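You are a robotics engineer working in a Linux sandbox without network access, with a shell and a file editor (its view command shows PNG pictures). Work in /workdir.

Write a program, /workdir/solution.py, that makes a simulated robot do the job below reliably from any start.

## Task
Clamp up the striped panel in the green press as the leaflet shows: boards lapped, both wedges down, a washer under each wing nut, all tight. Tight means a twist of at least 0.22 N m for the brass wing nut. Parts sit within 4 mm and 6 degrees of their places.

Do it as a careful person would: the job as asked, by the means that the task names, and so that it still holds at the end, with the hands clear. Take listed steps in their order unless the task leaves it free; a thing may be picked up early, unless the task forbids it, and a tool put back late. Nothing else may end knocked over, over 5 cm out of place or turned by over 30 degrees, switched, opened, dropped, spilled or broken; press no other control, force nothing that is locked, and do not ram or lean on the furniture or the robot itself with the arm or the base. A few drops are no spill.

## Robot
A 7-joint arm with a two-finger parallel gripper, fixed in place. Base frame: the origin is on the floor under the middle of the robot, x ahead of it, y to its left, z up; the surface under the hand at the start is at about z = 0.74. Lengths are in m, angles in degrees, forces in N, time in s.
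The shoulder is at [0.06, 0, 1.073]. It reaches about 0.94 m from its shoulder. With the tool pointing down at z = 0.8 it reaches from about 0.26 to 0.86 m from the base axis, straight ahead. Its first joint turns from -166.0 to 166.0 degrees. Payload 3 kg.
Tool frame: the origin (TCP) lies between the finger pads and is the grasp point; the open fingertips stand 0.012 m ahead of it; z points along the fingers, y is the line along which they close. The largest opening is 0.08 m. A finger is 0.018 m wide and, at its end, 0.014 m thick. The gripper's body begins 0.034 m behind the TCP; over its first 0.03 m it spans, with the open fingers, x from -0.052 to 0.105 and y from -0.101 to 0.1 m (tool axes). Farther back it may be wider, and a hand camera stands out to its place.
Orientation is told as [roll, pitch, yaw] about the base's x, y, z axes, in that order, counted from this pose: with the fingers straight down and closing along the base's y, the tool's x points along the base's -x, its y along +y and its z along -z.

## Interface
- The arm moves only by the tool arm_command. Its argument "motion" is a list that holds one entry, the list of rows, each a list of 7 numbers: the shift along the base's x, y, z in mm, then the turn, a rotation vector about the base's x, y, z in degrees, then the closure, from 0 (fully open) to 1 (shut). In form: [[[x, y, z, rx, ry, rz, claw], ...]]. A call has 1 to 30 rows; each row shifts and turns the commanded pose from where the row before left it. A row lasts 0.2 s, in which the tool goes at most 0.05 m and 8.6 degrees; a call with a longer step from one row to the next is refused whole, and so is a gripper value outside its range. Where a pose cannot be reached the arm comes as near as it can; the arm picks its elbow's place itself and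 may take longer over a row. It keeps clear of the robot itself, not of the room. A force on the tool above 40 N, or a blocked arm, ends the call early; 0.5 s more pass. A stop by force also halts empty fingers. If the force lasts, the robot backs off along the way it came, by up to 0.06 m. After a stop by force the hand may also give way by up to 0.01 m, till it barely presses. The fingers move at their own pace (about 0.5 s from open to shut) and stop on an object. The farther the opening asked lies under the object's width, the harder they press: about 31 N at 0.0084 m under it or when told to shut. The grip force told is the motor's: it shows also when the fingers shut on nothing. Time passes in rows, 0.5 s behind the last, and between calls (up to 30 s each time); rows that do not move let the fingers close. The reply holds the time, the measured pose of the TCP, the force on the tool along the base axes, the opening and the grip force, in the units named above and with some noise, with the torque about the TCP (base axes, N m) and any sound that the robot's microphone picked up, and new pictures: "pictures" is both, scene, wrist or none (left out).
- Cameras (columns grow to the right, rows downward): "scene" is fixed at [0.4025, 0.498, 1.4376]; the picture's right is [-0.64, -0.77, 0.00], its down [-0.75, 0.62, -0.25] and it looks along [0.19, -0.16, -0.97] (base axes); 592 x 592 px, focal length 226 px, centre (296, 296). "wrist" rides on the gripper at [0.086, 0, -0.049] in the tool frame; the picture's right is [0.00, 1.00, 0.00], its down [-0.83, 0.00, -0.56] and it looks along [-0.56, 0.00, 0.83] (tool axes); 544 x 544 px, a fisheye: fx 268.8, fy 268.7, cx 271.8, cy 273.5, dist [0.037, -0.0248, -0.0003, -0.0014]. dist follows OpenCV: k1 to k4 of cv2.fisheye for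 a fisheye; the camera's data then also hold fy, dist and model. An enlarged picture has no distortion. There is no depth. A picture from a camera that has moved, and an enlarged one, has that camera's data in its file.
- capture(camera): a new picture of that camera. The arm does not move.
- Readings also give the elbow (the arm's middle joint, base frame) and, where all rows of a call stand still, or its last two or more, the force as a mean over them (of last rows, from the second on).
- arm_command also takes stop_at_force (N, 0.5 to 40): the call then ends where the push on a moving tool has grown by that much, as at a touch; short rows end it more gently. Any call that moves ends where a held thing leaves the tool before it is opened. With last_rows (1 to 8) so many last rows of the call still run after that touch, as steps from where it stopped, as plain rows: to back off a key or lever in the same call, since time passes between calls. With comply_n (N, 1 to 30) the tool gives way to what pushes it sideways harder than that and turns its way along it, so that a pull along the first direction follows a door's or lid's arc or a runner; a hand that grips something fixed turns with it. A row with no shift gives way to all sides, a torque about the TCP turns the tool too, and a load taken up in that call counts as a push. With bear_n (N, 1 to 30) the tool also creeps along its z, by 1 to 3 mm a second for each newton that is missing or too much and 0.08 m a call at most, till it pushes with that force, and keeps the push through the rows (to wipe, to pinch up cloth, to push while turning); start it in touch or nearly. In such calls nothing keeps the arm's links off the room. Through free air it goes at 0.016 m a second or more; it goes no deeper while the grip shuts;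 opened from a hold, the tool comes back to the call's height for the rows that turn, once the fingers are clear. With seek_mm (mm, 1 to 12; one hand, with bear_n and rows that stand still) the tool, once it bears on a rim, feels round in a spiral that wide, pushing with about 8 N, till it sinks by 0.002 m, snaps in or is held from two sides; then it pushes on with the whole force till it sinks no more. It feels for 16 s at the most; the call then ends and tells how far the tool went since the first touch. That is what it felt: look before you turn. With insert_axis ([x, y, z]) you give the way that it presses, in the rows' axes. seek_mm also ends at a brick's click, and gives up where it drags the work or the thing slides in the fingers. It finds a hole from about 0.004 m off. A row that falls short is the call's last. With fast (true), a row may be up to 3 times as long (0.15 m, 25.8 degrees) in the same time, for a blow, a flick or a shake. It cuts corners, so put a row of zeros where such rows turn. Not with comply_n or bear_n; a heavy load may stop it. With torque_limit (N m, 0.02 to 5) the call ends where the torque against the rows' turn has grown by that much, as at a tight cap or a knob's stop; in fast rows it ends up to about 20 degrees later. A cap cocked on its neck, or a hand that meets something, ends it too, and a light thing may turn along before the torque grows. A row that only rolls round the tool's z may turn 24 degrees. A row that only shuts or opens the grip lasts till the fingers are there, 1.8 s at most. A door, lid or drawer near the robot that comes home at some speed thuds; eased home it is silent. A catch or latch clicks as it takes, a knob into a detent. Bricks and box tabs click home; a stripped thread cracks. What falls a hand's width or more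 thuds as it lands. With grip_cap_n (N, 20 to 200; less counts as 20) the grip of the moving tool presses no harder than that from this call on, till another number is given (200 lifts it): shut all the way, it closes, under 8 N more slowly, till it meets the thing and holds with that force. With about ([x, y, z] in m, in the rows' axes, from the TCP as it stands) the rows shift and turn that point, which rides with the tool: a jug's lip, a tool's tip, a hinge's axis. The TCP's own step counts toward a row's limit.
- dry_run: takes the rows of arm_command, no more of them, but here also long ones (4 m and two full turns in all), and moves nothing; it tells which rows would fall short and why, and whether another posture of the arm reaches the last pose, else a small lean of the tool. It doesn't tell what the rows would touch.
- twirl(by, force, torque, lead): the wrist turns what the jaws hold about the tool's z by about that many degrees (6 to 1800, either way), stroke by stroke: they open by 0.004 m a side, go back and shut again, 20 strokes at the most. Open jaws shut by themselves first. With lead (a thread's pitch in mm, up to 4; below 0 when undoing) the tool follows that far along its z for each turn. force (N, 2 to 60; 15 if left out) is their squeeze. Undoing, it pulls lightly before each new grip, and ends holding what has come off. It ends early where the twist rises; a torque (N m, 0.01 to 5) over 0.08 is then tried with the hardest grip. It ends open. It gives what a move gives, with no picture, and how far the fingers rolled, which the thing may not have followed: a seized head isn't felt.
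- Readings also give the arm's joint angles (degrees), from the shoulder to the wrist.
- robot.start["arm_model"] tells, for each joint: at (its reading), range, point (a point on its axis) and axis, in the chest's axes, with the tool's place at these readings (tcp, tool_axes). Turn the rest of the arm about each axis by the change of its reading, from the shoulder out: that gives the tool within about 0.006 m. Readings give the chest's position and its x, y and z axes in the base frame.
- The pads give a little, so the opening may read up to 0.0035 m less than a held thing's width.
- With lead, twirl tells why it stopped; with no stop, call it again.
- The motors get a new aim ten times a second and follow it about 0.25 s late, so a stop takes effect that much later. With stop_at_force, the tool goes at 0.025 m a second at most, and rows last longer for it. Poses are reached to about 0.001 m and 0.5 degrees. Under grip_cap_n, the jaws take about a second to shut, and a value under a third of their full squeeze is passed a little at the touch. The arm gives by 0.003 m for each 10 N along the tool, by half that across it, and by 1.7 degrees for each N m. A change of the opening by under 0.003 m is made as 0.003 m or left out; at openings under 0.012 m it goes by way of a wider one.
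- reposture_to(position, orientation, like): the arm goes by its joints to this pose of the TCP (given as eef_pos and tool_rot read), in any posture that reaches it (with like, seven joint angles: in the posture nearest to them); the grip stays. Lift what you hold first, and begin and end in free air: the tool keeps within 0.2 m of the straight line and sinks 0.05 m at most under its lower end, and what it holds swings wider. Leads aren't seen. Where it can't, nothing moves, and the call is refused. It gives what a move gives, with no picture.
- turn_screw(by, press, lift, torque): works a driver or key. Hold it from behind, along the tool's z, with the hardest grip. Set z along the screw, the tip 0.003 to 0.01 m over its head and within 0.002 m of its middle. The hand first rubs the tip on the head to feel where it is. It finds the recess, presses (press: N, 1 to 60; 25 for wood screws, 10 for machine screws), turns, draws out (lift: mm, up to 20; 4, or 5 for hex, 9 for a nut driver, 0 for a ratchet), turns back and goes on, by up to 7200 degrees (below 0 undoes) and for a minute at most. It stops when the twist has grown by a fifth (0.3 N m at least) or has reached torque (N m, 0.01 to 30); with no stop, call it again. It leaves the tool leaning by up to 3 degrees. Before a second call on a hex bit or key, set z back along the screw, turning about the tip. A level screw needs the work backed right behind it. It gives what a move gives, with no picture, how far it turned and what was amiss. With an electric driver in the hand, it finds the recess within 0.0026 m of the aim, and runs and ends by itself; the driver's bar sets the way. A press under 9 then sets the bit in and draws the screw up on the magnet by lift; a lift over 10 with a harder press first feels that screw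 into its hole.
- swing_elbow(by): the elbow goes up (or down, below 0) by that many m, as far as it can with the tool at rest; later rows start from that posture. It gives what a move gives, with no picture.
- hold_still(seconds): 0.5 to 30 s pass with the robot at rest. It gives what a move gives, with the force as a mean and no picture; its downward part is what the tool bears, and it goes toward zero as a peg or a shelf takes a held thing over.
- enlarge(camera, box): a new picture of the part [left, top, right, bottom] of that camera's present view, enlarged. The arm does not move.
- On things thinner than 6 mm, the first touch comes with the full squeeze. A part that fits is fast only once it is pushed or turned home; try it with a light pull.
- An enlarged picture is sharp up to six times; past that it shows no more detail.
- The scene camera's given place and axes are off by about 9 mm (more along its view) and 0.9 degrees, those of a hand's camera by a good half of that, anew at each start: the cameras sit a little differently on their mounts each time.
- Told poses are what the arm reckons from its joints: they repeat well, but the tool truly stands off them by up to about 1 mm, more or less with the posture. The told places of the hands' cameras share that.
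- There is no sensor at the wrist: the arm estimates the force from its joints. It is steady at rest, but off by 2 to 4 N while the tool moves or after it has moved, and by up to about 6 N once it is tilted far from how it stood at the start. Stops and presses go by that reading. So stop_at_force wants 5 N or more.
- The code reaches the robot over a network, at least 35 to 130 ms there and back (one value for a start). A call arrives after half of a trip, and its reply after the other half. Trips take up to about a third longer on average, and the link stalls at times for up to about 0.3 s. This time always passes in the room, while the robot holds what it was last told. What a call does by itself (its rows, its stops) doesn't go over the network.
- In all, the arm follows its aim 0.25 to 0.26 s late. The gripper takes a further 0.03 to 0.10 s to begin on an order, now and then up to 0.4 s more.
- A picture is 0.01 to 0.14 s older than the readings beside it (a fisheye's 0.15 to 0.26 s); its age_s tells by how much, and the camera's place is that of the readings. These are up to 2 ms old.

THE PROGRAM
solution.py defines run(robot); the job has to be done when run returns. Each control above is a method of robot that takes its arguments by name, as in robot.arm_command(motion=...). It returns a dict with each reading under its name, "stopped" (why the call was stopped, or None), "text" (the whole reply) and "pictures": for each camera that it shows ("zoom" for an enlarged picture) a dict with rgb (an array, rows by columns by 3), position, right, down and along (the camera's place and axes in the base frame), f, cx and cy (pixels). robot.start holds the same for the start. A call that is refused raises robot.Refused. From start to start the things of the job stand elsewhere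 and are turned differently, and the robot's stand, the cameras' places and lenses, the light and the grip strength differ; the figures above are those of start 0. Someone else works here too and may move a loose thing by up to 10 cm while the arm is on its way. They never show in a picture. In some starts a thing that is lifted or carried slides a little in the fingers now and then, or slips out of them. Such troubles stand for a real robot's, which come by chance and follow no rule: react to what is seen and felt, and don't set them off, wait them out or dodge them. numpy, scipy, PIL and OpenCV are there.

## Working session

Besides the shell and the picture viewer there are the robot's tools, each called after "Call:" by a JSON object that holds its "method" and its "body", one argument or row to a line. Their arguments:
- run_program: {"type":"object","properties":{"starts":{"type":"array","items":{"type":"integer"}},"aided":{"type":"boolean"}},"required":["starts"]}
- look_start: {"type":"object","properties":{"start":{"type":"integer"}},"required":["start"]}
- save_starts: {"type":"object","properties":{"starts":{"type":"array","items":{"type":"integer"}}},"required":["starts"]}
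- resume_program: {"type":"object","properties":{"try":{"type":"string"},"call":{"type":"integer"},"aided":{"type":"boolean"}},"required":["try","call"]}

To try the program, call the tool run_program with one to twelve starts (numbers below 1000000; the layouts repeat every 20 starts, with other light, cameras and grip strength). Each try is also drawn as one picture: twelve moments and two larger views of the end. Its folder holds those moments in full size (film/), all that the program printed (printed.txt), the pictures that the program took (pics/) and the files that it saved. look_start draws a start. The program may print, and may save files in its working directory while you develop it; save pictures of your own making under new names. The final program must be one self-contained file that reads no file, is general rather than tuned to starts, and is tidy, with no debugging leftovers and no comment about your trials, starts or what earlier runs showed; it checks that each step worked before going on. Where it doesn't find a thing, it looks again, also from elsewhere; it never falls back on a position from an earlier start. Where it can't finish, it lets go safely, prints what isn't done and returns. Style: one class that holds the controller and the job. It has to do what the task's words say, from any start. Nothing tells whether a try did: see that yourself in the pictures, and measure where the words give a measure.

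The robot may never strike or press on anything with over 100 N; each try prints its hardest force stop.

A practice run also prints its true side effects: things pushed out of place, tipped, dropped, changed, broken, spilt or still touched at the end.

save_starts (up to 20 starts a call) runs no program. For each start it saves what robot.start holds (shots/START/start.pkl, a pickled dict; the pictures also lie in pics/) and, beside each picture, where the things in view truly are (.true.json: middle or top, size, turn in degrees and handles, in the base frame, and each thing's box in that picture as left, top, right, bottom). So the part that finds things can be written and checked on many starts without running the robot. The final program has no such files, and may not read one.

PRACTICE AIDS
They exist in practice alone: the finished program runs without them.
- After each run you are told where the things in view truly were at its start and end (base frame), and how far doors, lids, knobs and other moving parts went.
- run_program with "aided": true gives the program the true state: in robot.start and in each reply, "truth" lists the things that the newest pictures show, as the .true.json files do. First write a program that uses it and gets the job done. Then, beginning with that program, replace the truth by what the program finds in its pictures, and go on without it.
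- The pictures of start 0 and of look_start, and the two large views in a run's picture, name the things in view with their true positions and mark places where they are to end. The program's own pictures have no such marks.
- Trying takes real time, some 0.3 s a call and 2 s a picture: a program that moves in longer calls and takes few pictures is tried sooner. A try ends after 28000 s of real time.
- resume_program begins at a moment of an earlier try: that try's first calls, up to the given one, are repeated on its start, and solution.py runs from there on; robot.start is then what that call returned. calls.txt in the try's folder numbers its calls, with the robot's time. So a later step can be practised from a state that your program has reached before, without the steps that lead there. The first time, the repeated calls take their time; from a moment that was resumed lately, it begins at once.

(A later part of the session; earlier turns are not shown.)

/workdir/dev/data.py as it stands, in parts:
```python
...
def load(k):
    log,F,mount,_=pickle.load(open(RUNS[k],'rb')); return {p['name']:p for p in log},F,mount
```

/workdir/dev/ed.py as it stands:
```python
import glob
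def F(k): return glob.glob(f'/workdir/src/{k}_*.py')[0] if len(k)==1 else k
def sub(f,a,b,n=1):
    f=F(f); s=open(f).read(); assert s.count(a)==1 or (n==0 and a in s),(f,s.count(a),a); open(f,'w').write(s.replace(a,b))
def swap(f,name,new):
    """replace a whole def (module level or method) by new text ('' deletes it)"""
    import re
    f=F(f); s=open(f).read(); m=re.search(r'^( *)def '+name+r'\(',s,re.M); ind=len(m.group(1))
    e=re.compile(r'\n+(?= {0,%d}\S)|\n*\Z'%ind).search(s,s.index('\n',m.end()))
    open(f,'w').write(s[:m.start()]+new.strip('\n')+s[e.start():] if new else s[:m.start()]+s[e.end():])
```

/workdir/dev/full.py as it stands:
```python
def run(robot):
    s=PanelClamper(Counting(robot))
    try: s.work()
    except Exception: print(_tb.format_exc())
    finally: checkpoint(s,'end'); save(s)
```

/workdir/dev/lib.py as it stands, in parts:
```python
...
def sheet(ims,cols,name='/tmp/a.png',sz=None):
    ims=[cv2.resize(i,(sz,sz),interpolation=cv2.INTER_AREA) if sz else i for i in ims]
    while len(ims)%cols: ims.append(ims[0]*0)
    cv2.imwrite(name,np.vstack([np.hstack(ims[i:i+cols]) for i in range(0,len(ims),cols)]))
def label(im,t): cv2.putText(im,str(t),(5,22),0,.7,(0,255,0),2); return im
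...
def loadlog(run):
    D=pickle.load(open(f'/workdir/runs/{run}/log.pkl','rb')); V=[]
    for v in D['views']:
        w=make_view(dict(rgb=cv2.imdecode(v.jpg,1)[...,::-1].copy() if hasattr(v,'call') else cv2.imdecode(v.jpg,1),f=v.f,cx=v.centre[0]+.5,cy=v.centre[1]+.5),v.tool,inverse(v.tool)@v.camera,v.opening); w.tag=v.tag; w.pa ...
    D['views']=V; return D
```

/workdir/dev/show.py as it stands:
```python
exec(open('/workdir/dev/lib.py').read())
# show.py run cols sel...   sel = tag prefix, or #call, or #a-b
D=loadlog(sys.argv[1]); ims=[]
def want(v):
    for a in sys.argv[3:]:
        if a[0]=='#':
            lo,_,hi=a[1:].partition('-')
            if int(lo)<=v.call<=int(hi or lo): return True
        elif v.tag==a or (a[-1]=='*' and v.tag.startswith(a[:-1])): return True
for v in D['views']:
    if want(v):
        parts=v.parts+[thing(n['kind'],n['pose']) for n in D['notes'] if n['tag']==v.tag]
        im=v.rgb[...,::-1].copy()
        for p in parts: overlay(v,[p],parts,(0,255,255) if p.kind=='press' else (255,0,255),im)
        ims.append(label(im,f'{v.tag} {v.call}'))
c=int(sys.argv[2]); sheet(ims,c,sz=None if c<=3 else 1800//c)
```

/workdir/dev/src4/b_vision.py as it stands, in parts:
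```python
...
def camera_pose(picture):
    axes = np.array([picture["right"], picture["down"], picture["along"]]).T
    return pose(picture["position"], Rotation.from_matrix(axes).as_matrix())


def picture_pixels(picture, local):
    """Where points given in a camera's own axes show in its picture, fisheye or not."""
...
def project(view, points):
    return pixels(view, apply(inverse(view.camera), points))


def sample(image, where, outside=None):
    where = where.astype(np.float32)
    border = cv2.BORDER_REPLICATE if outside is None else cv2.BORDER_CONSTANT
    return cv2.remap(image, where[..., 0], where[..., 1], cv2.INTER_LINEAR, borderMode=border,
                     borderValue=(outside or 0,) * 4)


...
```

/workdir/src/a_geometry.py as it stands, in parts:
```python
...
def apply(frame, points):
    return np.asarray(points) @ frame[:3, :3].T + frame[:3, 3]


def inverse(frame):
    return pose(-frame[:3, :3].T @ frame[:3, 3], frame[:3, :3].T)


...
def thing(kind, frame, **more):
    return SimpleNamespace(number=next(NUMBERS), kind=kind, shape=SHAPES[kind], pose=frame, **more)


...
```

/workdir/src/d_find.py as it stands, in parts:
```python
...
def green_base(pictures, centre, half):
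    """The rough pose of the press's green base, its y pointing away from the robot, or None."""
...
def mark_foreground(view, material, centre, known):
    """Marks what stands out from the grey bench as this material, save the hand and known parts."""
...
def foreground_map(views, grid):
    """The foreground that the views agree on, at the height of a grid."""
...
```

```bash
cd /workdir; grep -v extra runs/027_start0/printed.txt | sed 's/(the readings are from after the stop); the commanded pose is now the measured one//' | cut -c1-230 | head -120
```

```text
press [509.46 243.62 759.32] [ -0.1   0.  -83.1] 0.82
leaflet [('[ 31.71 194.08 -17.87] [ 0.2  0.1 93.9]', np.float64(0.93))]
[35] caul0 caul  [319.82  -8.56  -3.65] [-0.3  0.  85.6] sup 0.76  cpu 0.3 
[41] caul1 caul  [367.67 -12.19  -3.8 ] [-0.2  0.  85.5] sup 0.75  cpu 0.3 
[47] caul2 caul  [271.86  -4.76  -3.65] [ 0.1  0.1 85.5] sup 0.76  cpu 0.3 
[53] caul3 caul  [224.    -1.42  -3.51] [ 0.5  0.1 85.5] sup 0.75  cpu 0.3 
[60] board4 first board W [-220.84   59.91   -5.3 ] [0.5 0.  1. ] sup 0.62 [1.57 1.34 1.88 1.22] cpu 1.9 
[67] board5 lapped board W [-348.81   57.37   -5.12] [0.4 0.1 1. ] sup 0.57 [1.63 1.03 1.47 1.01] cpu 1.9 
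[74] board6 last board  [-349.83  -70.45   -4.79] [ 0.2  0.7 91. ] sup 0.68 [1.59 1.22 1.89 1.46] cpu 0.9 
[81] board7 lapped board  [-284.82   58.28   -4.36] [0.3 0.1 1. ] sup 0.63 [1.83 1.12 1.64 1.45] cpu 1.7 
[88] board8 lapped board  [-412.96   56.74   -5.62] [ 0.6 -0.1  0.8] sup 0.63 [1.86 1.14 1.75 1.37] cpu 1.6 
[95] board9 lapped board W [-411.29 -174.3    -4.94] [ 0.1  0.3 82.6] sup 0.67 [1.99 1.2  1.78 1.16] cpu 2.0 
[101] washer10 washer  [440.08 121.21  -1.45] [-0.1  0.2 83.6] sup 0.93  cpu 0.3 
[107] washer11 washer  [437.    81.77  -1.57] [-0.   0.2 83.1] sup 0.92  cpu 0.3 
[113] washer12 washer  [433.74  42.5   -1.57] [-0.1  0.1 81.2] sup 0.92  cpu 0.3 
[119] washer13 washer  [430.84   3.07  -1.51] [-0.   0.2 83. ] sup 0.92  cpu 0.3 
[125] nut14 nut  [427.79 -36.23  -6.21] [ -0.5   0.1 175.6] sup 0.77  cpu 0.5 
[131] nut15 nut  [ 421.63 -115.02   -6.12] [ -0.4   0.1 175.5] sup 0.81  cpu 0.6 
[137] nut16 nut  [424.72 -75.78  -5.93] [ -0.3   0.1 175.4] sup 0.79  cpu 0.6 
[143] nut17 nut  [534.92 253.16  -9.28] [-73.2 -14.   12.9] sup 0.13  cpu 2.6 REJECTED
[149] nut18 nut  [466.31 245.22   1.28] [-90.4 -66.8  30.6] sup 0.15  cpu 2.3 REJECTED
[155] nut19 nut  [417.58 225.92 -11.27] [111.1  -1.  159.7] sup 0.13  cpu 2.3 REJECTED
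[161] nut20 nut  [419.94 221.8   -8.16] [  90.6  -21.5 -137.2] sup 0.19  cpu 2.5 REJECTED
[167] nut21 nut  [410.5  265.74  -9.84] [ 12.5  20.6 121.7] sup 0.08  cpu 2.2 REJECTED
[173] wedge22 wedge  [-239.76 -147.54   14.23] [  0.2   0.1 141.1] sup 0.83  cpu 0.6 
[179] wedge23 wedge  [-191.1  -168.02   14.71] [  0.    0.3 114.5] sup 0.90  cpu 0.7 
== call 179 t=314 cpu=32 real=353 stock {'nut': 1}
  plan caul [319.82  -8.56  -3.65] [-0.3  0.  85.6] grip [-42.   0.  12.] [180.   0. 180.] slack 5.0 drop 14.5 risk 0.0 cost 3.7 to [ 0.  56.   8.3] [  0.   0. 180.] cpu 1.6
  [182] again [0.23 0.22 0.19] rot 0.4 sup 0.75
  [188] in hand [0.5  0.08 0.05] [-0.04 -0.39 -0.02] sup [0.79 0.66 0.79 0.78] open 21.4 
     press moved [ 0.32 -0.  ] sup 0.82
  [191] in hand [0.49 0.08 0.07] [-0.04 -0.4  -0.04] sup [0.76 0.79 0.72 0.76] open 21.4 
     press moved [-0.01 -0.06] sup 0.80
    [200] insert  [41.92 56.22 34.87] [180.   -0.3  -0.1] [ 1.2 -0.3  0.6] Tz -0.05 open 21.4
   [201] arm_command stopped: stopped in row 1: the force on the tool passed its limit at 76 N  [0.5701, 0.2084, 0.7943] [-1.1, -0.7, 2.0] [0.1, -0.03, 0.0] 0.0283
     press moved [0.21 0.  ] sup 0.85
  [203] placed caul [ 0.82 55.69  8.86] [  0.    0.3 179.9] sup 0.89 
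== call 203 t=349 cpu=34 real=409 caul
  plan caul [367.16 -12.13  -3.8 ] [-0.2  0.  85.5] grip [-42.   0.  12.] [180.   0. 180.] slack 5.0 drop 14.5 risk 0.0 cost 3.7 to [  0.  -56.    8.3] [  0.   0. 180.] cpu 1.6
  [206] again [-0.02  0.09  0.18] rot 0.4 sup 0.76
  [212] in hand [-0.35 -0.13  1.26] [-0.04  0.68 -0.16] sup [0.43 0.78 0.77 0.7 ] open 21.4 SLID
     press moved [-0.11 -0.14] sup 0.87
  [215] in hand [-0.33 -0.14  1.24] [-0.08  0.67 -0.16] sup [0.75 0.74 0.77 0.45] open 21.4 
     press moved [-0.07  0.28] sup 0.84
    [224] insert  [ 43.24 -55.98  35.51] [-179.8    0.5   -0.2] [ 0.3  1.7 -1. ] Tz -0.01 open 21.4
     press moved [-0.07  0.02] sup 0.80
  [227] placed caul [  0.83 -56.21   8.96] [  0.    0.2 180. ] sup 0.89 
== call 227 t=384 cpu=36 real=472 caul
  plan first board [-220.91   60.23   -5.3 ] [0.5 0.  0.9] grip [-3.1 40.  14.2] [-180.    0.   90.] slack 5.0 drop 2.0 risk 0.8 cost 4.0 to [-82.5  -0.   23.3] [0. 0. 0.] cpu 0.1
  [230] again [ 0.3  -0.05  0.05] rot 0.3 sup 0.74
  [236] in hand [ 0.22 -0.03  0.13] [-0.01 -0.38  0.12] sup [0.51 0.52 0.27 0.42] open 28.8 
     press moved [-0.17 -0.23] sup 0.63
  [239] in hand [ 8.84  0.1  11.47] [ -0.04 -27.91   0.15] sup [0.44 0.58 0.47 0.51] open 28.8 SLID
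     press moved [0.17 0.36] sup 0.60
  [242] in hand [16.85 -0.04 12.81] [ -0.   -22.9    0.02] sup [0.58 0.72 0.78 0.72] open 28.8 SLID
     press moved [-0.1   0.13] sup 0.76
  [245] in hand [17.4  -0.01 12.09] [ -0.04 -21.88   0.23] sup [0.47 0.45 0.45 0.43] open 28.8 
     press moved [0. 0.] sup 0.12
A try with the first board failed: the press is no longer where it was.
  [251] in hand [ 8.54 -0.17  1.68] [ 0.07 -6.56 -0.1 ] sup [0.02 0.31 0.3  0.29] open 28.8 SLID
[261] board24 first board W [348.4   -3.87  -4.54] [ -1.2   0.1 175.1] sup 0.65 [1.64 1.18 1.81 1.36] cpu 2.3 
     press moved [0. 0.] sup 0.25
     press moved [ 2.92 -0.77] sup 0.78
  plan first board [351.82 -11.77  -4.54] [ -1.2   0.1 172.2] grip [-3.1 -8.  14.2] [180.   0. -90.] slack 5.0 drop 2.0 risk 0.8 cost 1.2 to [-82.5   0.   23.3] [0. 0. 0.] cpu 0.1
  [267] again [ 0.65  0.22 -0.1 ] rot 1.0 sup 0.87
  [274] in hand [ 0.13 -0.15 -0.25] [-0.01 -0.43 -0.27] sup [0.54 0.25 0.54 0.51] open 28.8 
     press moved [ 0.17 -0.23] sup 0.85
  [277] in hand [ 0.11 -0.15 -0.21] [ 0.01 -0.5  -0.25] sup [0.53 0.43 0.45 0.52] open 28.8 
     press moved [ 0.11 -0.01] sup 0.80
    [286] insert  [-86.09  -7.74  40.13] [-180.    -0.6  -90.3] [0.3 0.1 1.1] Tz -0.10 open 28.8
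     press moved [-0.14  0.34] sup 0.86
  [289] placed first board [-83.02  -0.26  23.16] [-0.3  0.1 -0.3] sup 0.58 
== call 289 t=477 cpu=41 real=628 first board
  plan lapped board [-277.51   82.63   -4.36] [ 0.3  0.1 -2. ] grip [-3.1 -8.  14.2] [180.   0. -90.] slack 5.0 drop 6.0 risk 0.8 cost 2.0 to [-52.15  -0.    23.3 ] [0. 0. 0.] cpu 0.2
  plan lapped board [-405.56   87.8    -5.62] [ 0.6 -0.1 -2.2] grip [ -3.1 -25.   14.2] [180.   0. -90.] slack 5.0 drop 6.0 risk 0.8 cost 2.7 to [-52.15  -0.    23.3 ] [0. 0. 0.] cpu 0.1
  [292] again [-0.14 -0.26 -0.01] rot 0.1 sup 0.59
  [298] in hand [-0.4  -0.05  0.98] [-0.    0.39 -0.02] sup [0.51 0.44 0.55 0.46] open 28.8 
     press moved [ 0.1  -0.07] sup 0.80
  [301] in hand [ 6.47 -0.03 -4.54] [  0.01 -10.69  -0.09] sup [0.52 0.27 0.69 0.69] open 28.8 SLID
     press moved [-0.01  0.12] sup 0.85
  [304] in hand [ 5.67 -0.08 -4.45] [ -0.02 -10.99   0.22] sup [0.66 0.75 0.67 0.49] open 28.8 
     press moved [ 0.09 -0.25] sup 0.70
   [310] arm_command stopped: stopped in row 2: the force on the tool passed its limit at 44 N  [0.4869, 0.2994, 0.8034] [0.4, -0.7, 4.0] [0.22, 0.01, -0.05] 0.0288
A try with the lapped board failed: the lapped board has slid too far in the fingers.
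  [316] in hand [1.23 0.01 1.38] [-0.03 -7.1   0.4 ] sup [0.04 0.61 0.61 0.61] open 28.8 SLID
[326] board25 lapped board  [350.37 -19.09  -4.52] [ 0.6 -0.5 -7.8] sup 0.63 [1.86 1.26 1.73 1.63] cpu 2.5 
     press moved [-1.95  2.91] sup 0.81
  plan lapped board [-405.21   80.11   -5.62] [ 0.6 -0.1 -1.5] grip [ -3.1 -25.   14.2] [180.   0. -90.] slack 5.0 drop 6.0 risk 0.8 cost 2.7 to [-52.15   0.    23.3 ] [0. 0. 0.] cpu 0.2
  plan lapped board [352.14 -17.66  -4.52] [ 0.6 -0.5 -7.1] grip [-3.1 -8.  14.2] [180.   0. -90.] slack 5.0 drop 6.0 risk 0.8 cost 2.0 to [-52.15   0.    23.3 ] [0. 0. 0.] cpu 0.2
  [332] again [0.36 0.1  0.02] rot 0.3 sup 0.63
  [338] in hand [ 9.22 -0.01 -7.01] [ 0.01 -8.55 -0.16] sup [0.53 0.71 0.55 0.48] open 28.8 SLID
     press moved [0.17 0.22] sup 0.81
  [341] in hand [9.04 0.11 0.3 ] [-0.03 -7.58  0.2 ] sup [0.49 0.68 0.76 0.26] open 28.8 SLID
     press moved [0.15 0.06] sup 0.84
    [350] insert  [-55.34   0.8   44.26] [-179.6   -7.4  -90. ] [ 0.7 -1.3  0.1] Tz 0.02 open 28.8
     press moved [-0.19 -0.22] sup 0.85
  [353] placed lapped board [-52.38  -0.35  23.87] [ 0.1 -0.4 -0.3] sup 0.46 NOT OK
[360] board26 lapped board  [-59.04  -0.77  19.3 ] [  7.    0.  179.9] sup 0.43  cpu 2.8 REJECTED
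[379] board27 last board  [497.35 244.32 -11.33] [  -0.2  -14.5 -101. ] sup 0.23  cpu 1.9 REJECTED
[386] board28 last board  [-454.26 -266.45   -0.58] [-4.4 39.4 22.5] sup 0.09  cpu 1.8 REJECTED
[392] board29 last board  [ 460.49 -237.24  -14.28] [-0.2  2.6 87.7] sup 0.23  cpu 1.5 REJECTED
[398] board30 lapped board  [-416.19 -275.38  -12.98] [  0.1   0.  -17.6] sup 0.00  cpu 0.5 REJECTED
[404] board31 first board  [432.65 204.78  -0.42] [ -0.7 -41.8 -51.4] sup 0.13  cpu 1.5 REJECTED
[410] nut32 nut  [536.12 236.75  -8.99] [  69.3    0.3 -176.3] sup 0.17  cpu 1.8 REJECTED
[416] nut33 nut  [501.45 245.48   3.98] [-163.   -50.5 -146.5] sup 0.18  cpu 1.9 REJECTED
[422] nut34 nut  [431.59 214.78 -11.49] [  -6.2   14.6 -164.6] sup 0.13  cpu 1.9 REJECTED
[428] nut35 nut  [479.56 232.21   1.97] [-83.7 -58.1  24.8] sup 0.12  cpu 2.1 REJECTED
[434] nut36 nut  [245.52 266.32  -7.97] [ 77.2 -11.6  71.4] sup 0.19  cpu 2.2 REJECTED
A try with the lapped board failed: the lapped board does not sit in its place.
     press moved [-0.41 -0.12] sup 0.79
  plan lapped board [-404.93   80.15   -5.62] [ 0.6 -0.1 -1.5] grip [ -3.1 -25.   14.2] [180.   0. -90.] slack 5.0 drop 6.0 risk 0.8 cost 2.7 to [-52.15   0.    23.3 ] [0. 0. 0.] cpu 0.1
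  [444] again [-0.44 -0.31  0.09] rot 0.2 sup 0.57
  [450] in hand [10.91  0.    7.76] [ -0.02 -17.94   0.12] sup [0.51 0.73 0.78 0.78] open 28.8 SLID
     press moved [0.64 0.49] sup 0.83
  [453] in hand [12.38  0.19  5.36] [ -0.04 -17.21   0.28] sup [0.51 0.58 0.79 0.77] open 28.8 SLID
     press moved [-0.02 -0.44] sup 0.70
   [457] arm_command stopped: stopped in row 3: the force on the tool passed its limit at 43 N  [0.4836, 0.3014, 0.8133] [-1.7, -0.5, 3.3] [0.16, -0.03, 0.04] 0.029
   [461] arm_command stopped: stopped in row 2: the force on the tool passed its limit at 44 N  [0.4839, 0.3011, 0.8134] [-1.9, 0.3, 5.6] [0.05, -0.18, -0.01] 0.029
   [462] arm_command stopped: stopped in row 4: the force on the tool changed by as much as was asked; the commanded pose now lies on the row's line, as far along as the tool got [0.4841, 0.3008, 0.8136] [-1.1, 0.4, 4.4] [-0.09, -
  [465] in hand [13.04  0.15  5.48] [ -0.03 -17.57   0.27] sup [0.66 0.74 0.73 0.52] open 29.0 
```

View /workdir/runs/027_start0/film.png

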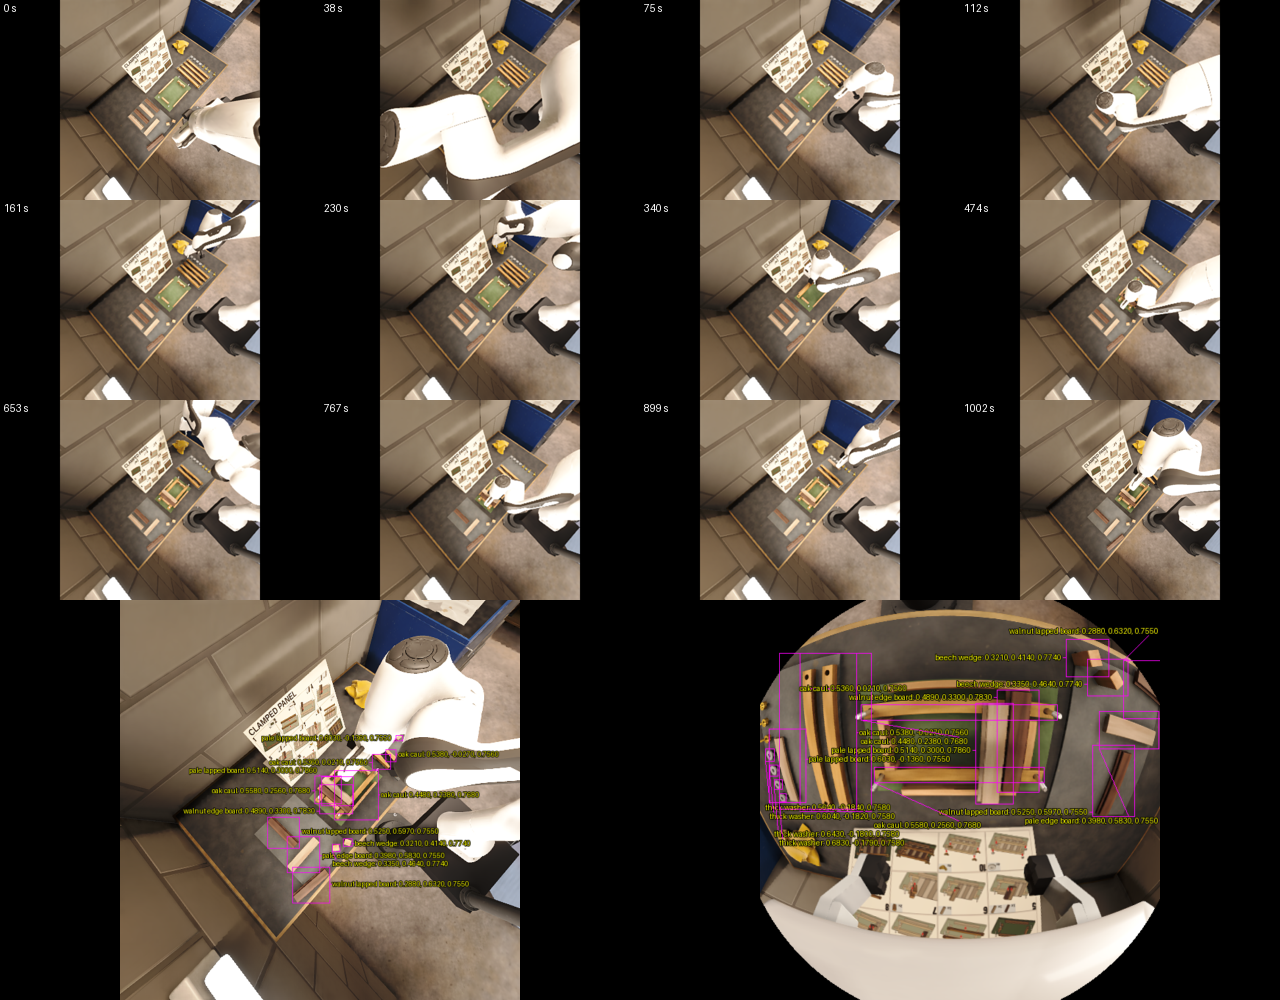

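```bash
cd /workdir && ls -l --time-style=full-iso runs/027_start0/ck_179.pkl runs/027_start0/log.pkl runs/027_start0/film.png runs/027_start14/ck_1*.pkl runs/027_start14/log.pkl runs/027_start14/film.png | cut -c22-; du -sh runs/027*; df -h /workdir | tail -1; grep -v extra runs/027_start14/printed.txt | sed 's/(the readings are from after the stop); the commanded pose is now the measured one//' | grep -v -E 'REJ|press moved|plan' | cut -c1-150 | sed -n 23,50p; python3 dev/show.py 027_start0 4 '#188' '#189' '#212' '#236' '#239' '#298' '#301' '#302'
```

```text
ent     9252 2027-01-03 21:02:59.798872877 +0000 runs/027_start0/ck_179.pkl
ent  1263772 1970-01-01 00:00:00.000000000 +0000 runs/027_start0/film.png
ent 14299396 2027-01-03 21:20:51.294918071 +0000 runs/027_start0/log.pkl
ent     9267 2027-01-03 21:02:45.348214079 +0000 runs/027_start14/ck_189.pkl
ent  1280244 1970-01-01 00:00:00.000000000 +0000 runs/027_start14/film.png
ent 28549348 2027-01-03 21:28:01.466936215 +0000 runs/027_start14/log.pkl
103M	runs/027_start0
199M	runs/027_start14
/dev/vda        252G  2.3G   79G   3% /
  [194] again [0.37 0.46 0.12] rot 0.2 sup 0.71
  [200] in hand [-0.25  0.12  0.91] [ 0.01 -0.01  0.08] sup [0.62 0.73 0.77 0.64] open 21.3 SLID
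  [203] in hand [-0.22  0.13  1.03] [ 0.01 -0.15  0.08] sup [0.79 0.67 0.71 0.81] open 21.3 
    [212] insert  [41.66 57.06 34.75] [179.9  -0.2  -0.1] [1.1 0.  1.2] Tz 0.23 open 21.3
  [215] placed caul [-0.14 56.17  9.03] [   0.     0.3 -179.9] sup 0.79 
== call 215 t=304 cpu=34 real=396 caul
  [218] again [ 0.63 -0.12 -0.01] rot 0.1 sup 0.77
  [224] in hand [-0.79  0.08  3.99] [-0.    2.67  0.13] sup [0.53 0.51 0.88 0.5 ] open 21.1 SLID
  [227] in hand [-0.78  0.09  3.99] [-0.01  2.68  0.12] sup [0.89 0.87 0.5  0.89] open 21.1 
    [236] insert  [ 43.31 -56.41  35.43] [179.9   2.3   0.4] [-0.6 -0.2  1.2] Tz 0.30 open 21.1
  [239] placed caul [  0.7  -56.22   8.96] [ -0.1   0.3 180. ] sup 0.86 
== call 239 t=338 cpu=36 real=450 caul
  [242] again [0.31 0.2  0.02] rot 0.3 sup 0.70
  [248] in hand [-0.37  0.01  0.01] [ 0.07 -0.06  0.18] sup [0.53 0.51 0.52 0.23] open 28.6 
  [251] in hand [10.03 -0.01  8.22] [  0.   -25.6   -0.02] sup [0.47 0.61 0.51 0.48] open 28.6 SLID
  [254] in hand [16.64 -0.19 12.09] [  0.04 -20.97  -0.17] sup [0.58 0.75 0.74 0.75] open 28.6 SLID
  [257] in hand [18.4  -0.17 13.17] [  0.05 -18.82  -0.3 ] sup [0.3  0.53 0.52 0.53] open 28.6 SLID
A try with the first board failed: the press is no longer where it was.
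  [263] in hand [8.95 0.03 1.87] [ 0.06  1.49 -0.12] sup [0.01 0.3  0.31 0.31] open 28.6 SLID
[273] board26 first board W [263.99  47.34  -4.41] [ -0.7  -0.7 179.3] sup 0.55 [1.48 1.19 1.5  1.34] cpu 2.2 
  [280] again [ 0.6   0.36 -0.11] rot 0.4 sup 0.69
  [287] in hand [ 3.21 -0.02 -0.29] [-0.03 -9.46  0.28] sup [0.45 0.21 0.59 0.22] open 28.6 SLID
  [290] in hand [ 2.23 -0.03  5.75] [-0.03 -9.28  0.34] sup [0.48 0.44 0.67 0.28] open 28.6 SLID
   [299] arm_command stopped: stopped in row 6: the force on the tool changed by as much as was asked; the commanded pose now lies on the row's line, 
    [299] insert  [-85.39  -6.58  43.33] [179.9  -9.2 -89.7] [-2.3 -0.5  0.8] Tz 0.32 open 28.6
  [302] placed first board [-82.51   0.07  23.25] [-0.1 -0.1  0.1] sup 0.80 
== call 302 t=429 cpu=40 real=595 first board
  [305] again [ 0.05  0.01 -0.  ] rot 0.0 sup 0.00
```

View /tmp/a.png

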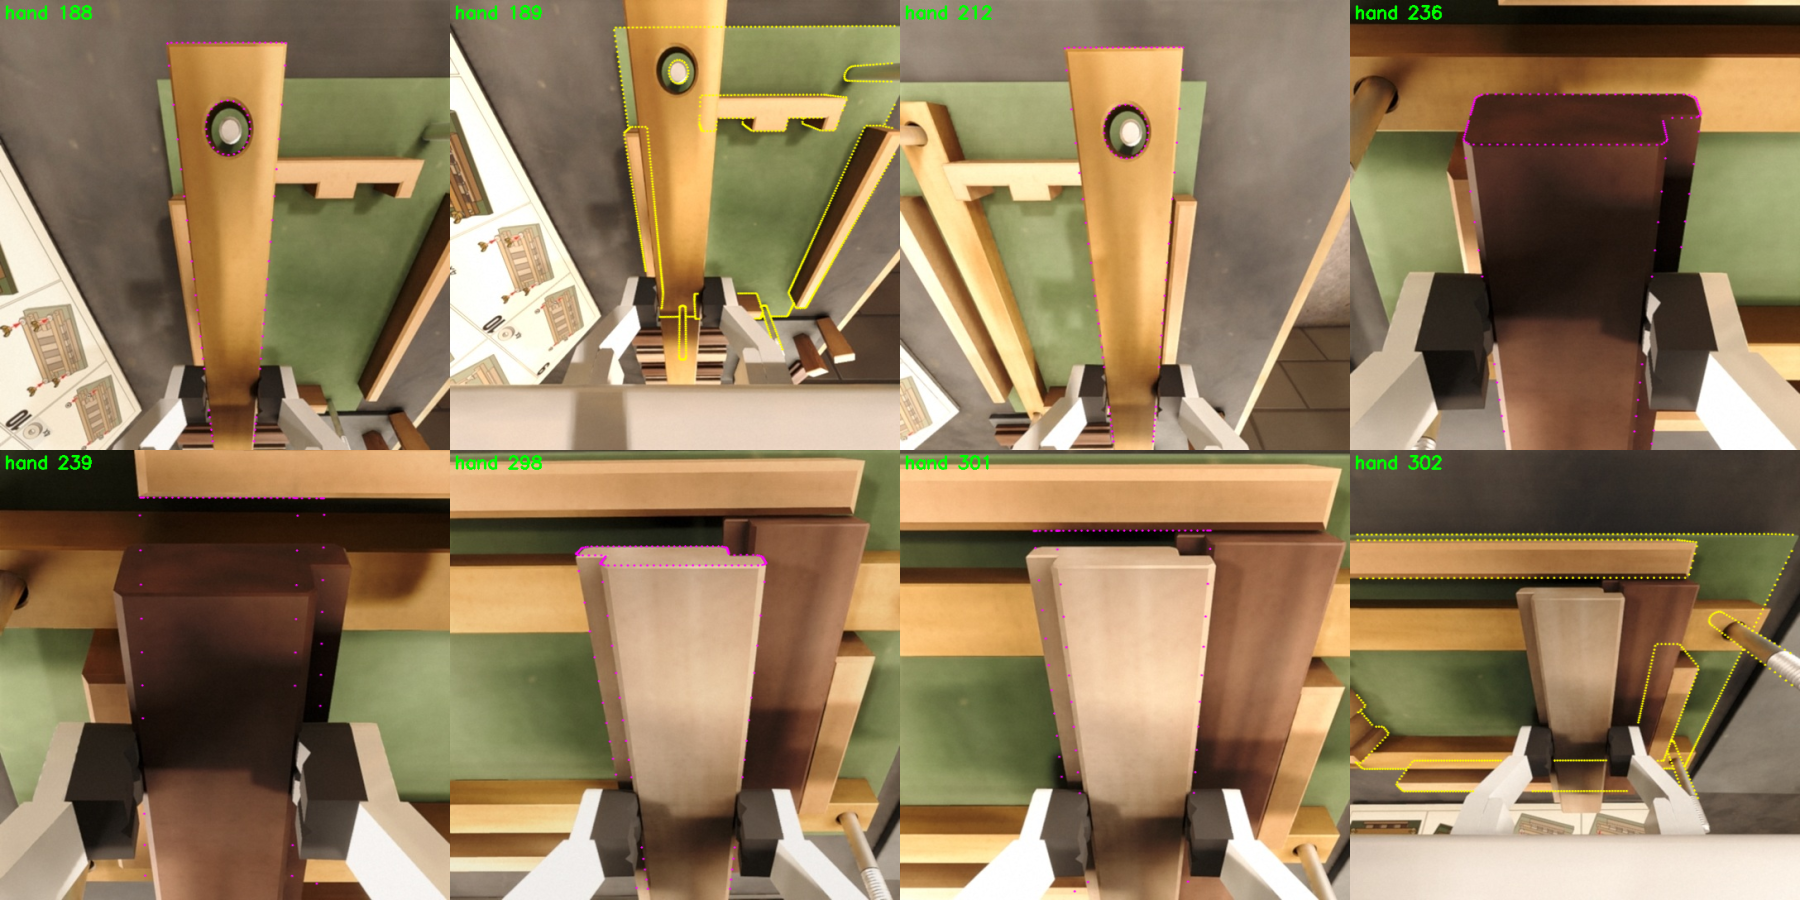

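```bash
cd /workdir && cat dev/data.py; ls shots/3/pics; cat > /tmp/t1.py <<'E'
exec(open('/workdir/dev/lib.py').read())
ims=[]
for k in range(20):
    d=pickle.load(open(f'/workdir/shots/{k}/start.pkl','rb')); pic=d['pictures']['scene']
    P=green_base(d['pictures'].values(),(0,0),.9)
    xs,ys=np.meshgrid(np.arange(-.9,.9,.004),np.arange(.6,-.6,-.004))
    g=apply(P,np.dstack([xs,ys,xs*0-.02]))
    im=sample(pic['rgb'],picture_pixels(pic,apply(inverse(camera_pose(pic)),g)),0)[...,::-1].copy()
    q=lambda x,y:(int((x+.9)/.004),int((.6-y)/.004))
    cv2.rectangle(im,q(-.6,.3),q(.6,-.21),(255,0,255),1)
    b=apply(inverse(P),(0.06,0,0)); cv2.circle(im,q(*b[:2]),4,(0,0,255),-1)
    ims.append(label(im,k))
sheet(ims,4)
E
python3 /tmp/t1.py
```

```text
import pickle,glob
RUNS={int(p.split('start')[1].split('/')[0]):p for p in sorted(glob.glob('/workdir/runs/009_*/log.pkl')+glob.glob('/workdir/runs/010_*/log.pkl'))}
def load(k):
    log,F,mount,_=pickle.load(open(RUNS[k],'rb')); return {p['name']:p for p in log},F,mount
000_scene.json
000_scene.png
000_scene.true.json
000_wrist.json
000_wrist.png
000_wrist.true.json
```

View /tmp/a.png

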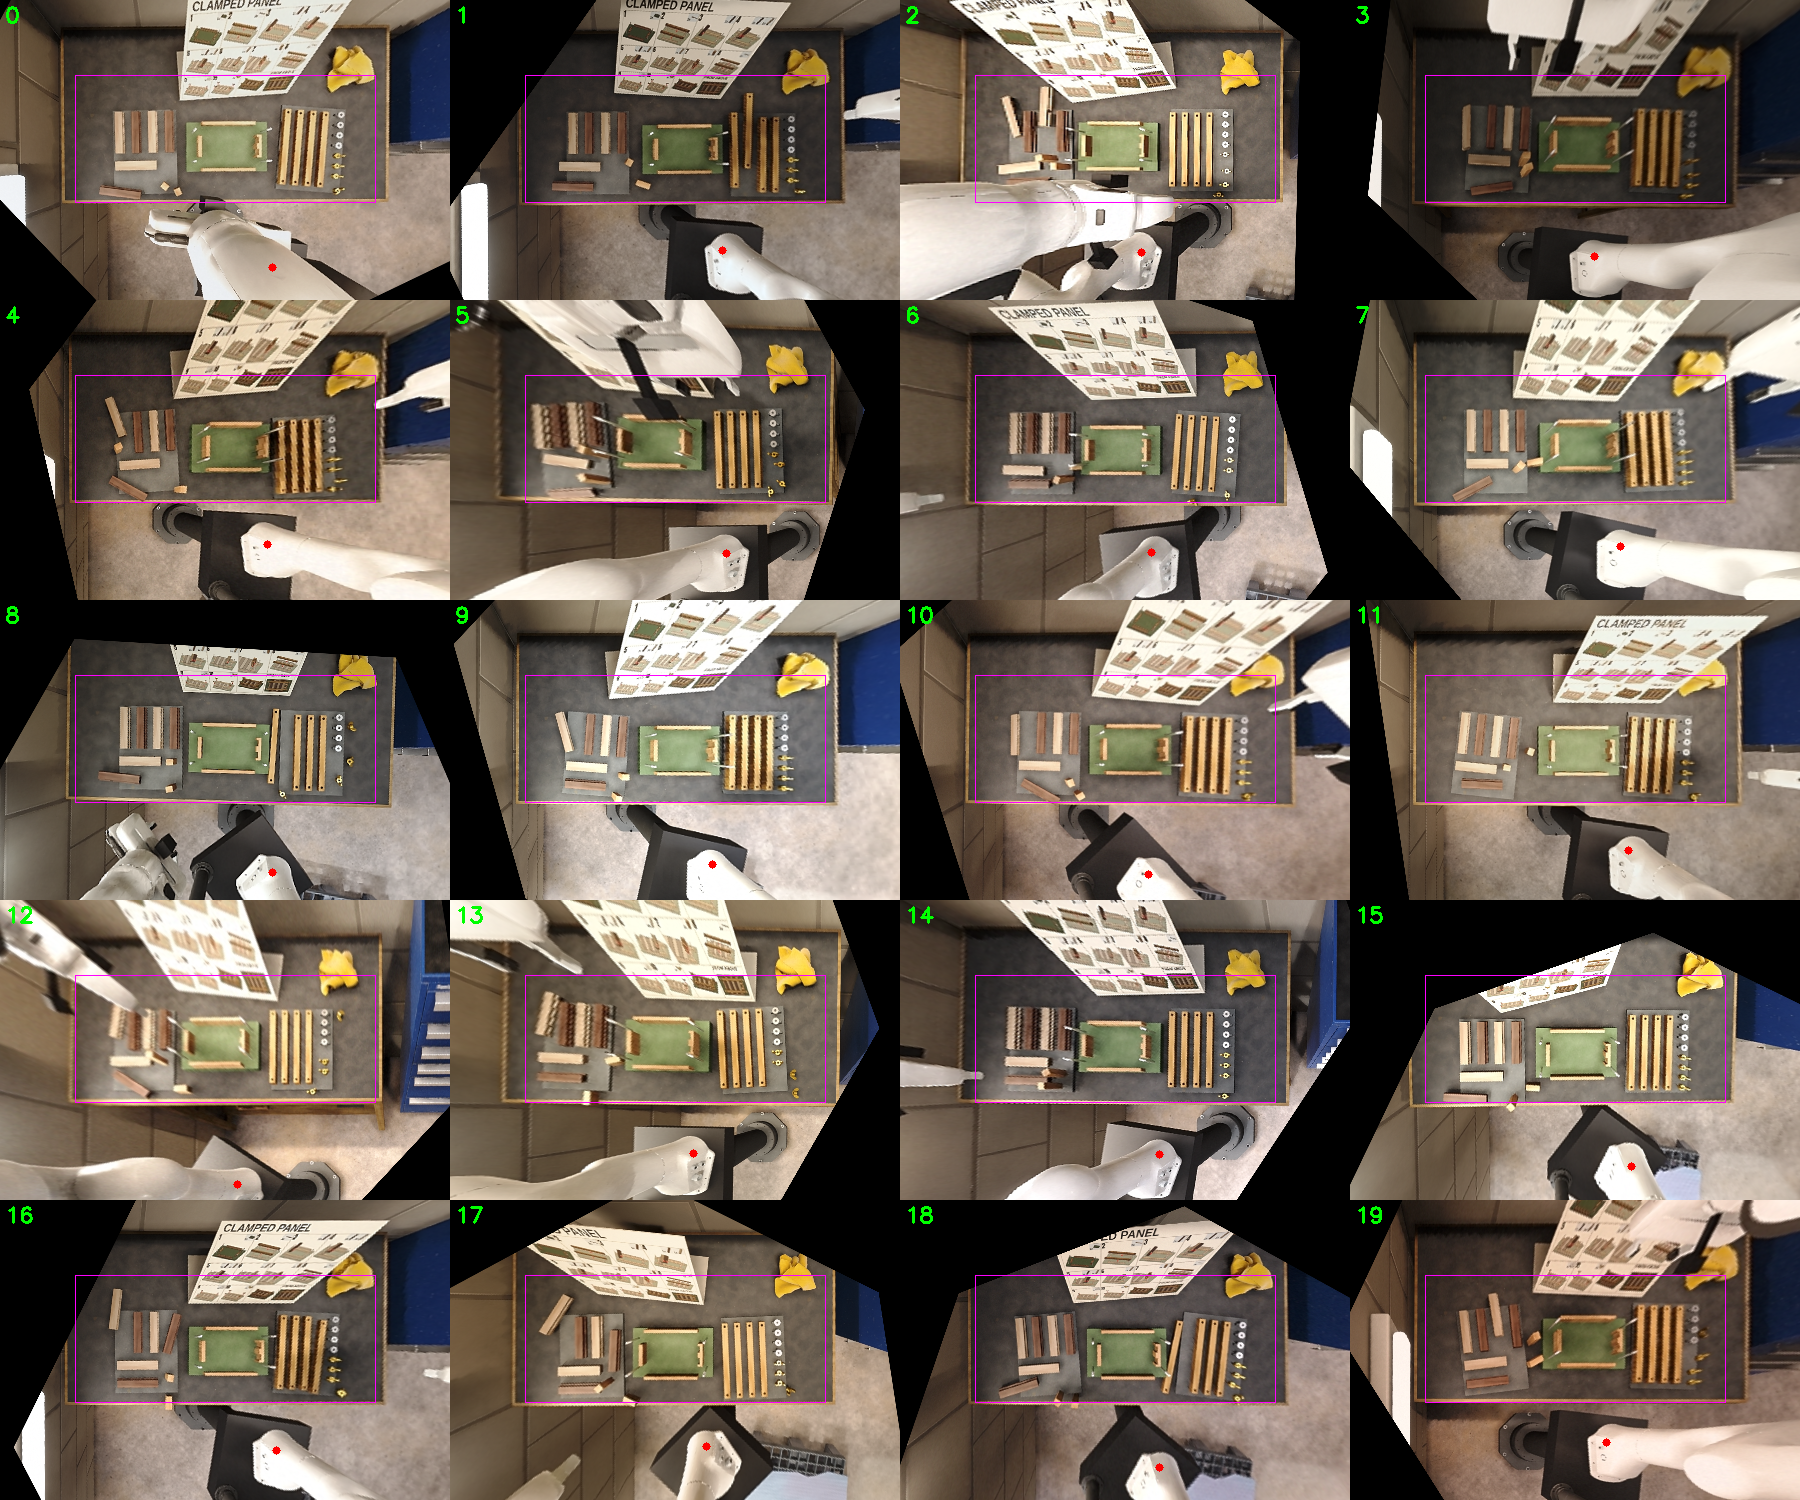

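```bash
cd /workdir
cat > /tmp/t1.py <<'E'
exec(open('/workdir/dev/lib.py').read())
ims=[]
for run in ['027_start0','027_start14','013_start5','013_start12','013_start18','013_start19','014_start6','013_start11']:
    D=loadlog(run); P=D['press']
    tags=sorted({v.tag for v in D['views'] if v.tag.startswith('survey')},key=lambda t:[v.tag for v in D['views']].index(t))
    V=[v for v in D['views'] if v.tag.startswith('survey')][:3]
    c=apply(P,(.33,-.03,-.01))
    for v in V: mark_foreground(v,'brass',c,[thing('press',P)])
    xs,ys=np.meshgrid(np.arange(.2,.6,.0009),np.arange(.1,-.26,-.0009))
    g=apply(P,np.dstack([xs,ys,xs*0-.004]))
    rgb=sample(V[0].rgb,project(V[0],g))[...,::-1]; m=foreground_map(V,g)
    ims+=[label(rgb.copy(),run),cv2.cvtColor((m*255).astype(np.uint8),cv2.COLOR_GRAY2BGR)]
sheet(ims,4)
E
python3 /tmp/t1.py
```

```text
Traceback (most recent call last):
  File "/tmp/t1.py", line 11, in <module>
    rgb=sample(V[0].rgb,project(V[0],g))[...,::-1]; m=foreground_map(V,g)
               ~^^^
IndexError: list index out of range
```

View /tmp/a.png

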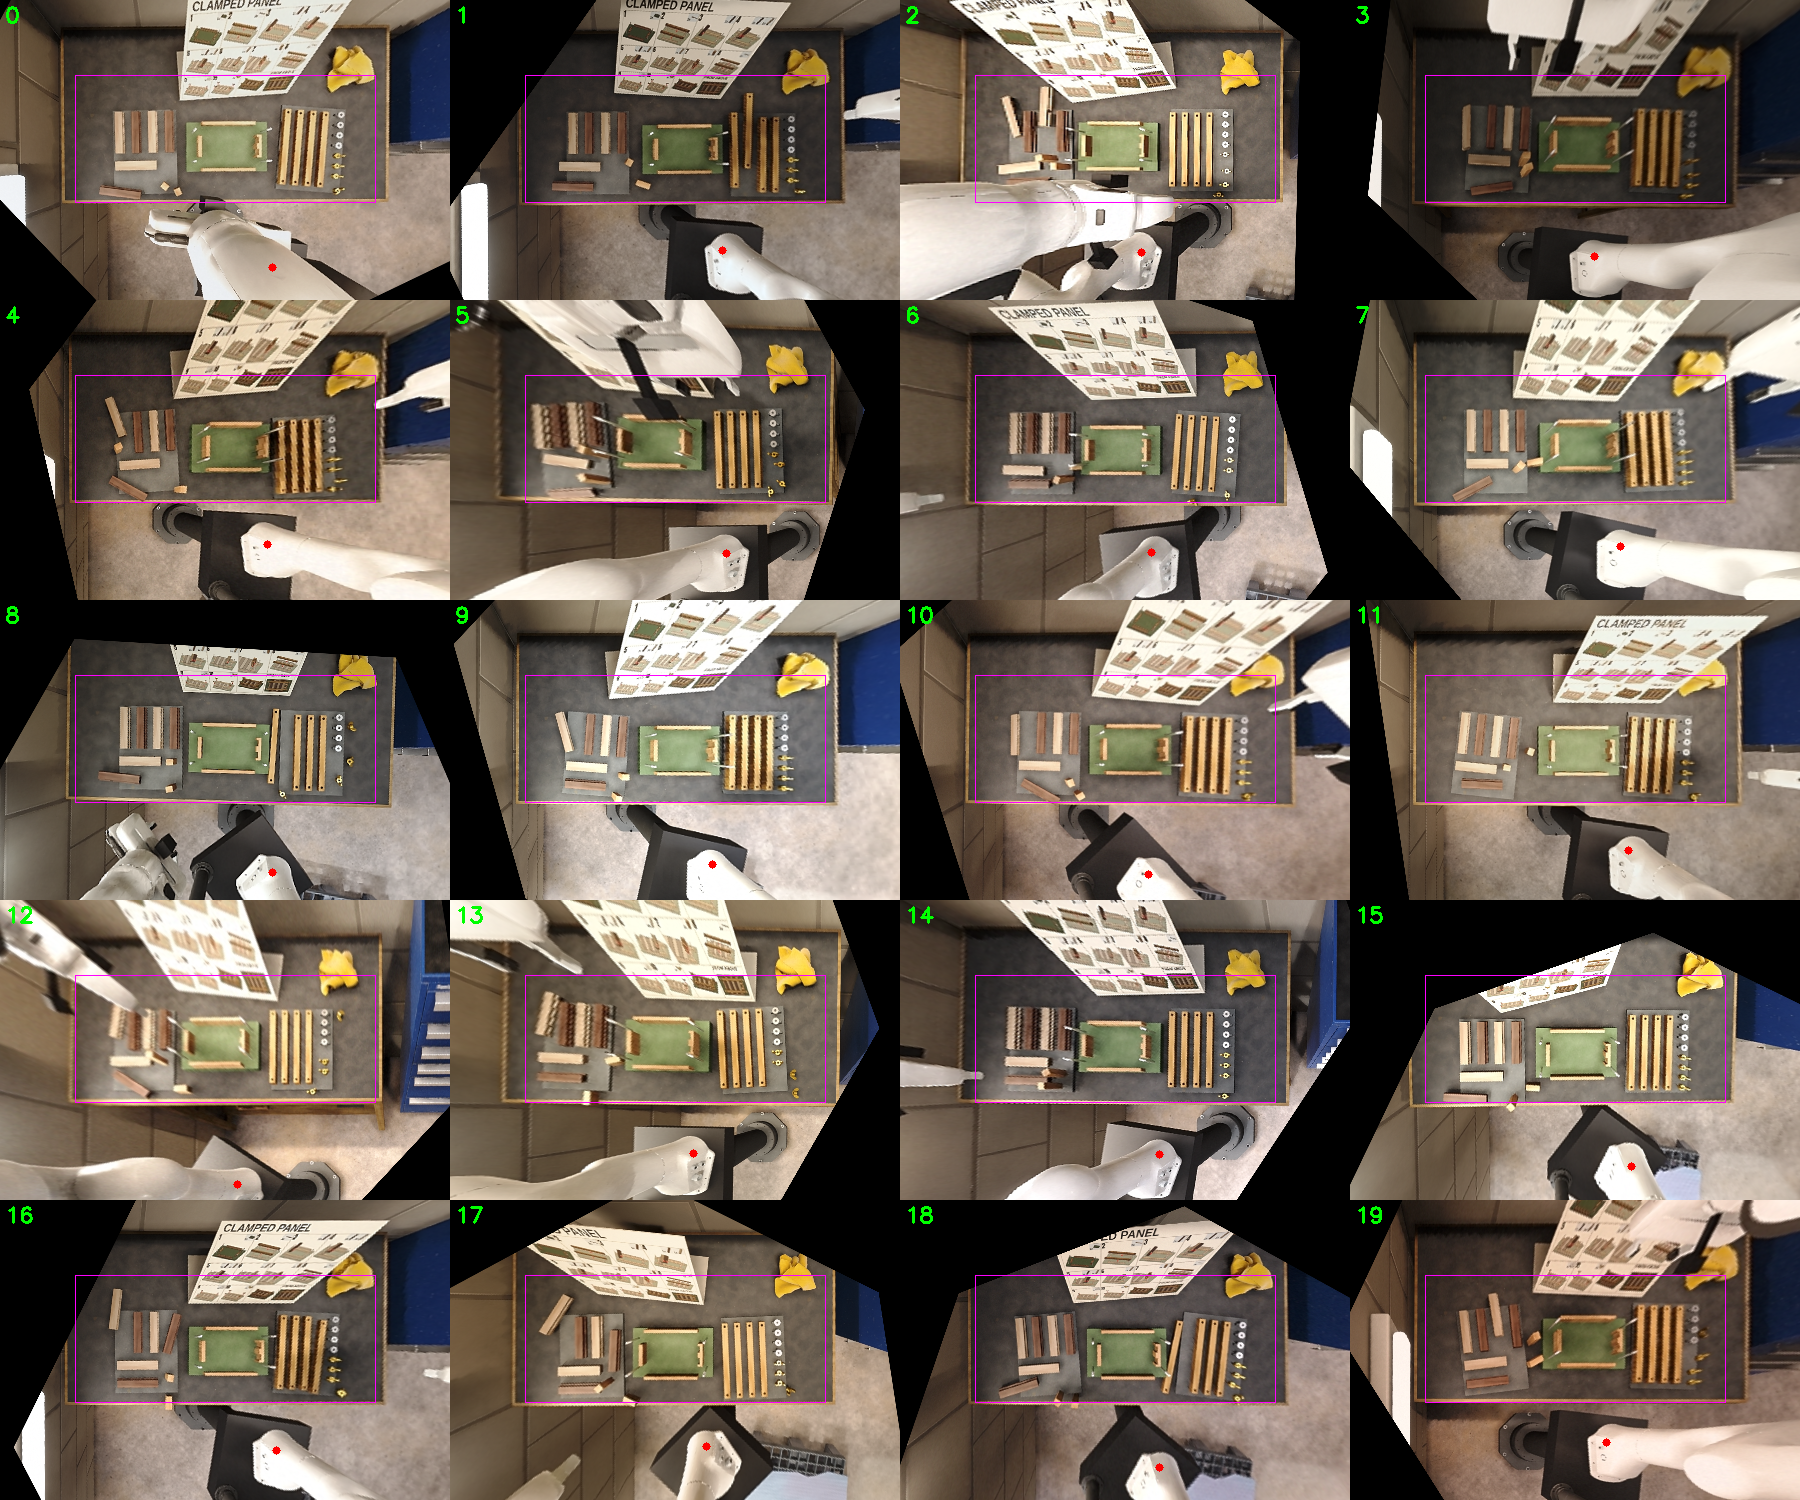

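```bash
cd /workdir && python3 - <<'E'
import pickle
for r in ['013_start5','014_start6']:
    print([v.tag for v in pickle.load(open(f'runs/{r}/log.pkl','rb'))['views']][:60])
E
```

```text
['', '', '', '', '', '']
['press', 'press', 'press', 'press', 'press', 'leaf', 'leaf', 'survey1', 'survey1', 'survey1', 'caul0', 'caul0', 'caul0', 'caul1', 'caul1', 'caul1', 'caul2', 'caul2', 'caul2', 'caul3', 'caul3', 'caul3', 'washer4', 'washer4', 'washer4', 'washer5', 'washer5', 'washer5', 'washer6', 'washer6', 'washer6', 'washer7', 'washer7', 'washer7', 'nut8', 'nut8', 'nut8', 'nut9', 'nut9', 'nut9', 'nut10', 'nut10', 'nut10', 'nut11', 'nut11', 'nut11', 'survey-1', 'survey-1', 'survey-1', 'board12', 'board12', 'board12', 'board13', 'board13', 'board13', 'board14', 'board14', 'board14', 'board15', 'board15']
```

```bash
cd /workdir && sed -i "s/for run in \[.*\]:/for run in ['027_start0','027_start14','014_start6','014_start0']:/" /tmp/t1.py && python3 /tmp/t1.py
```

```text
(no output)
```

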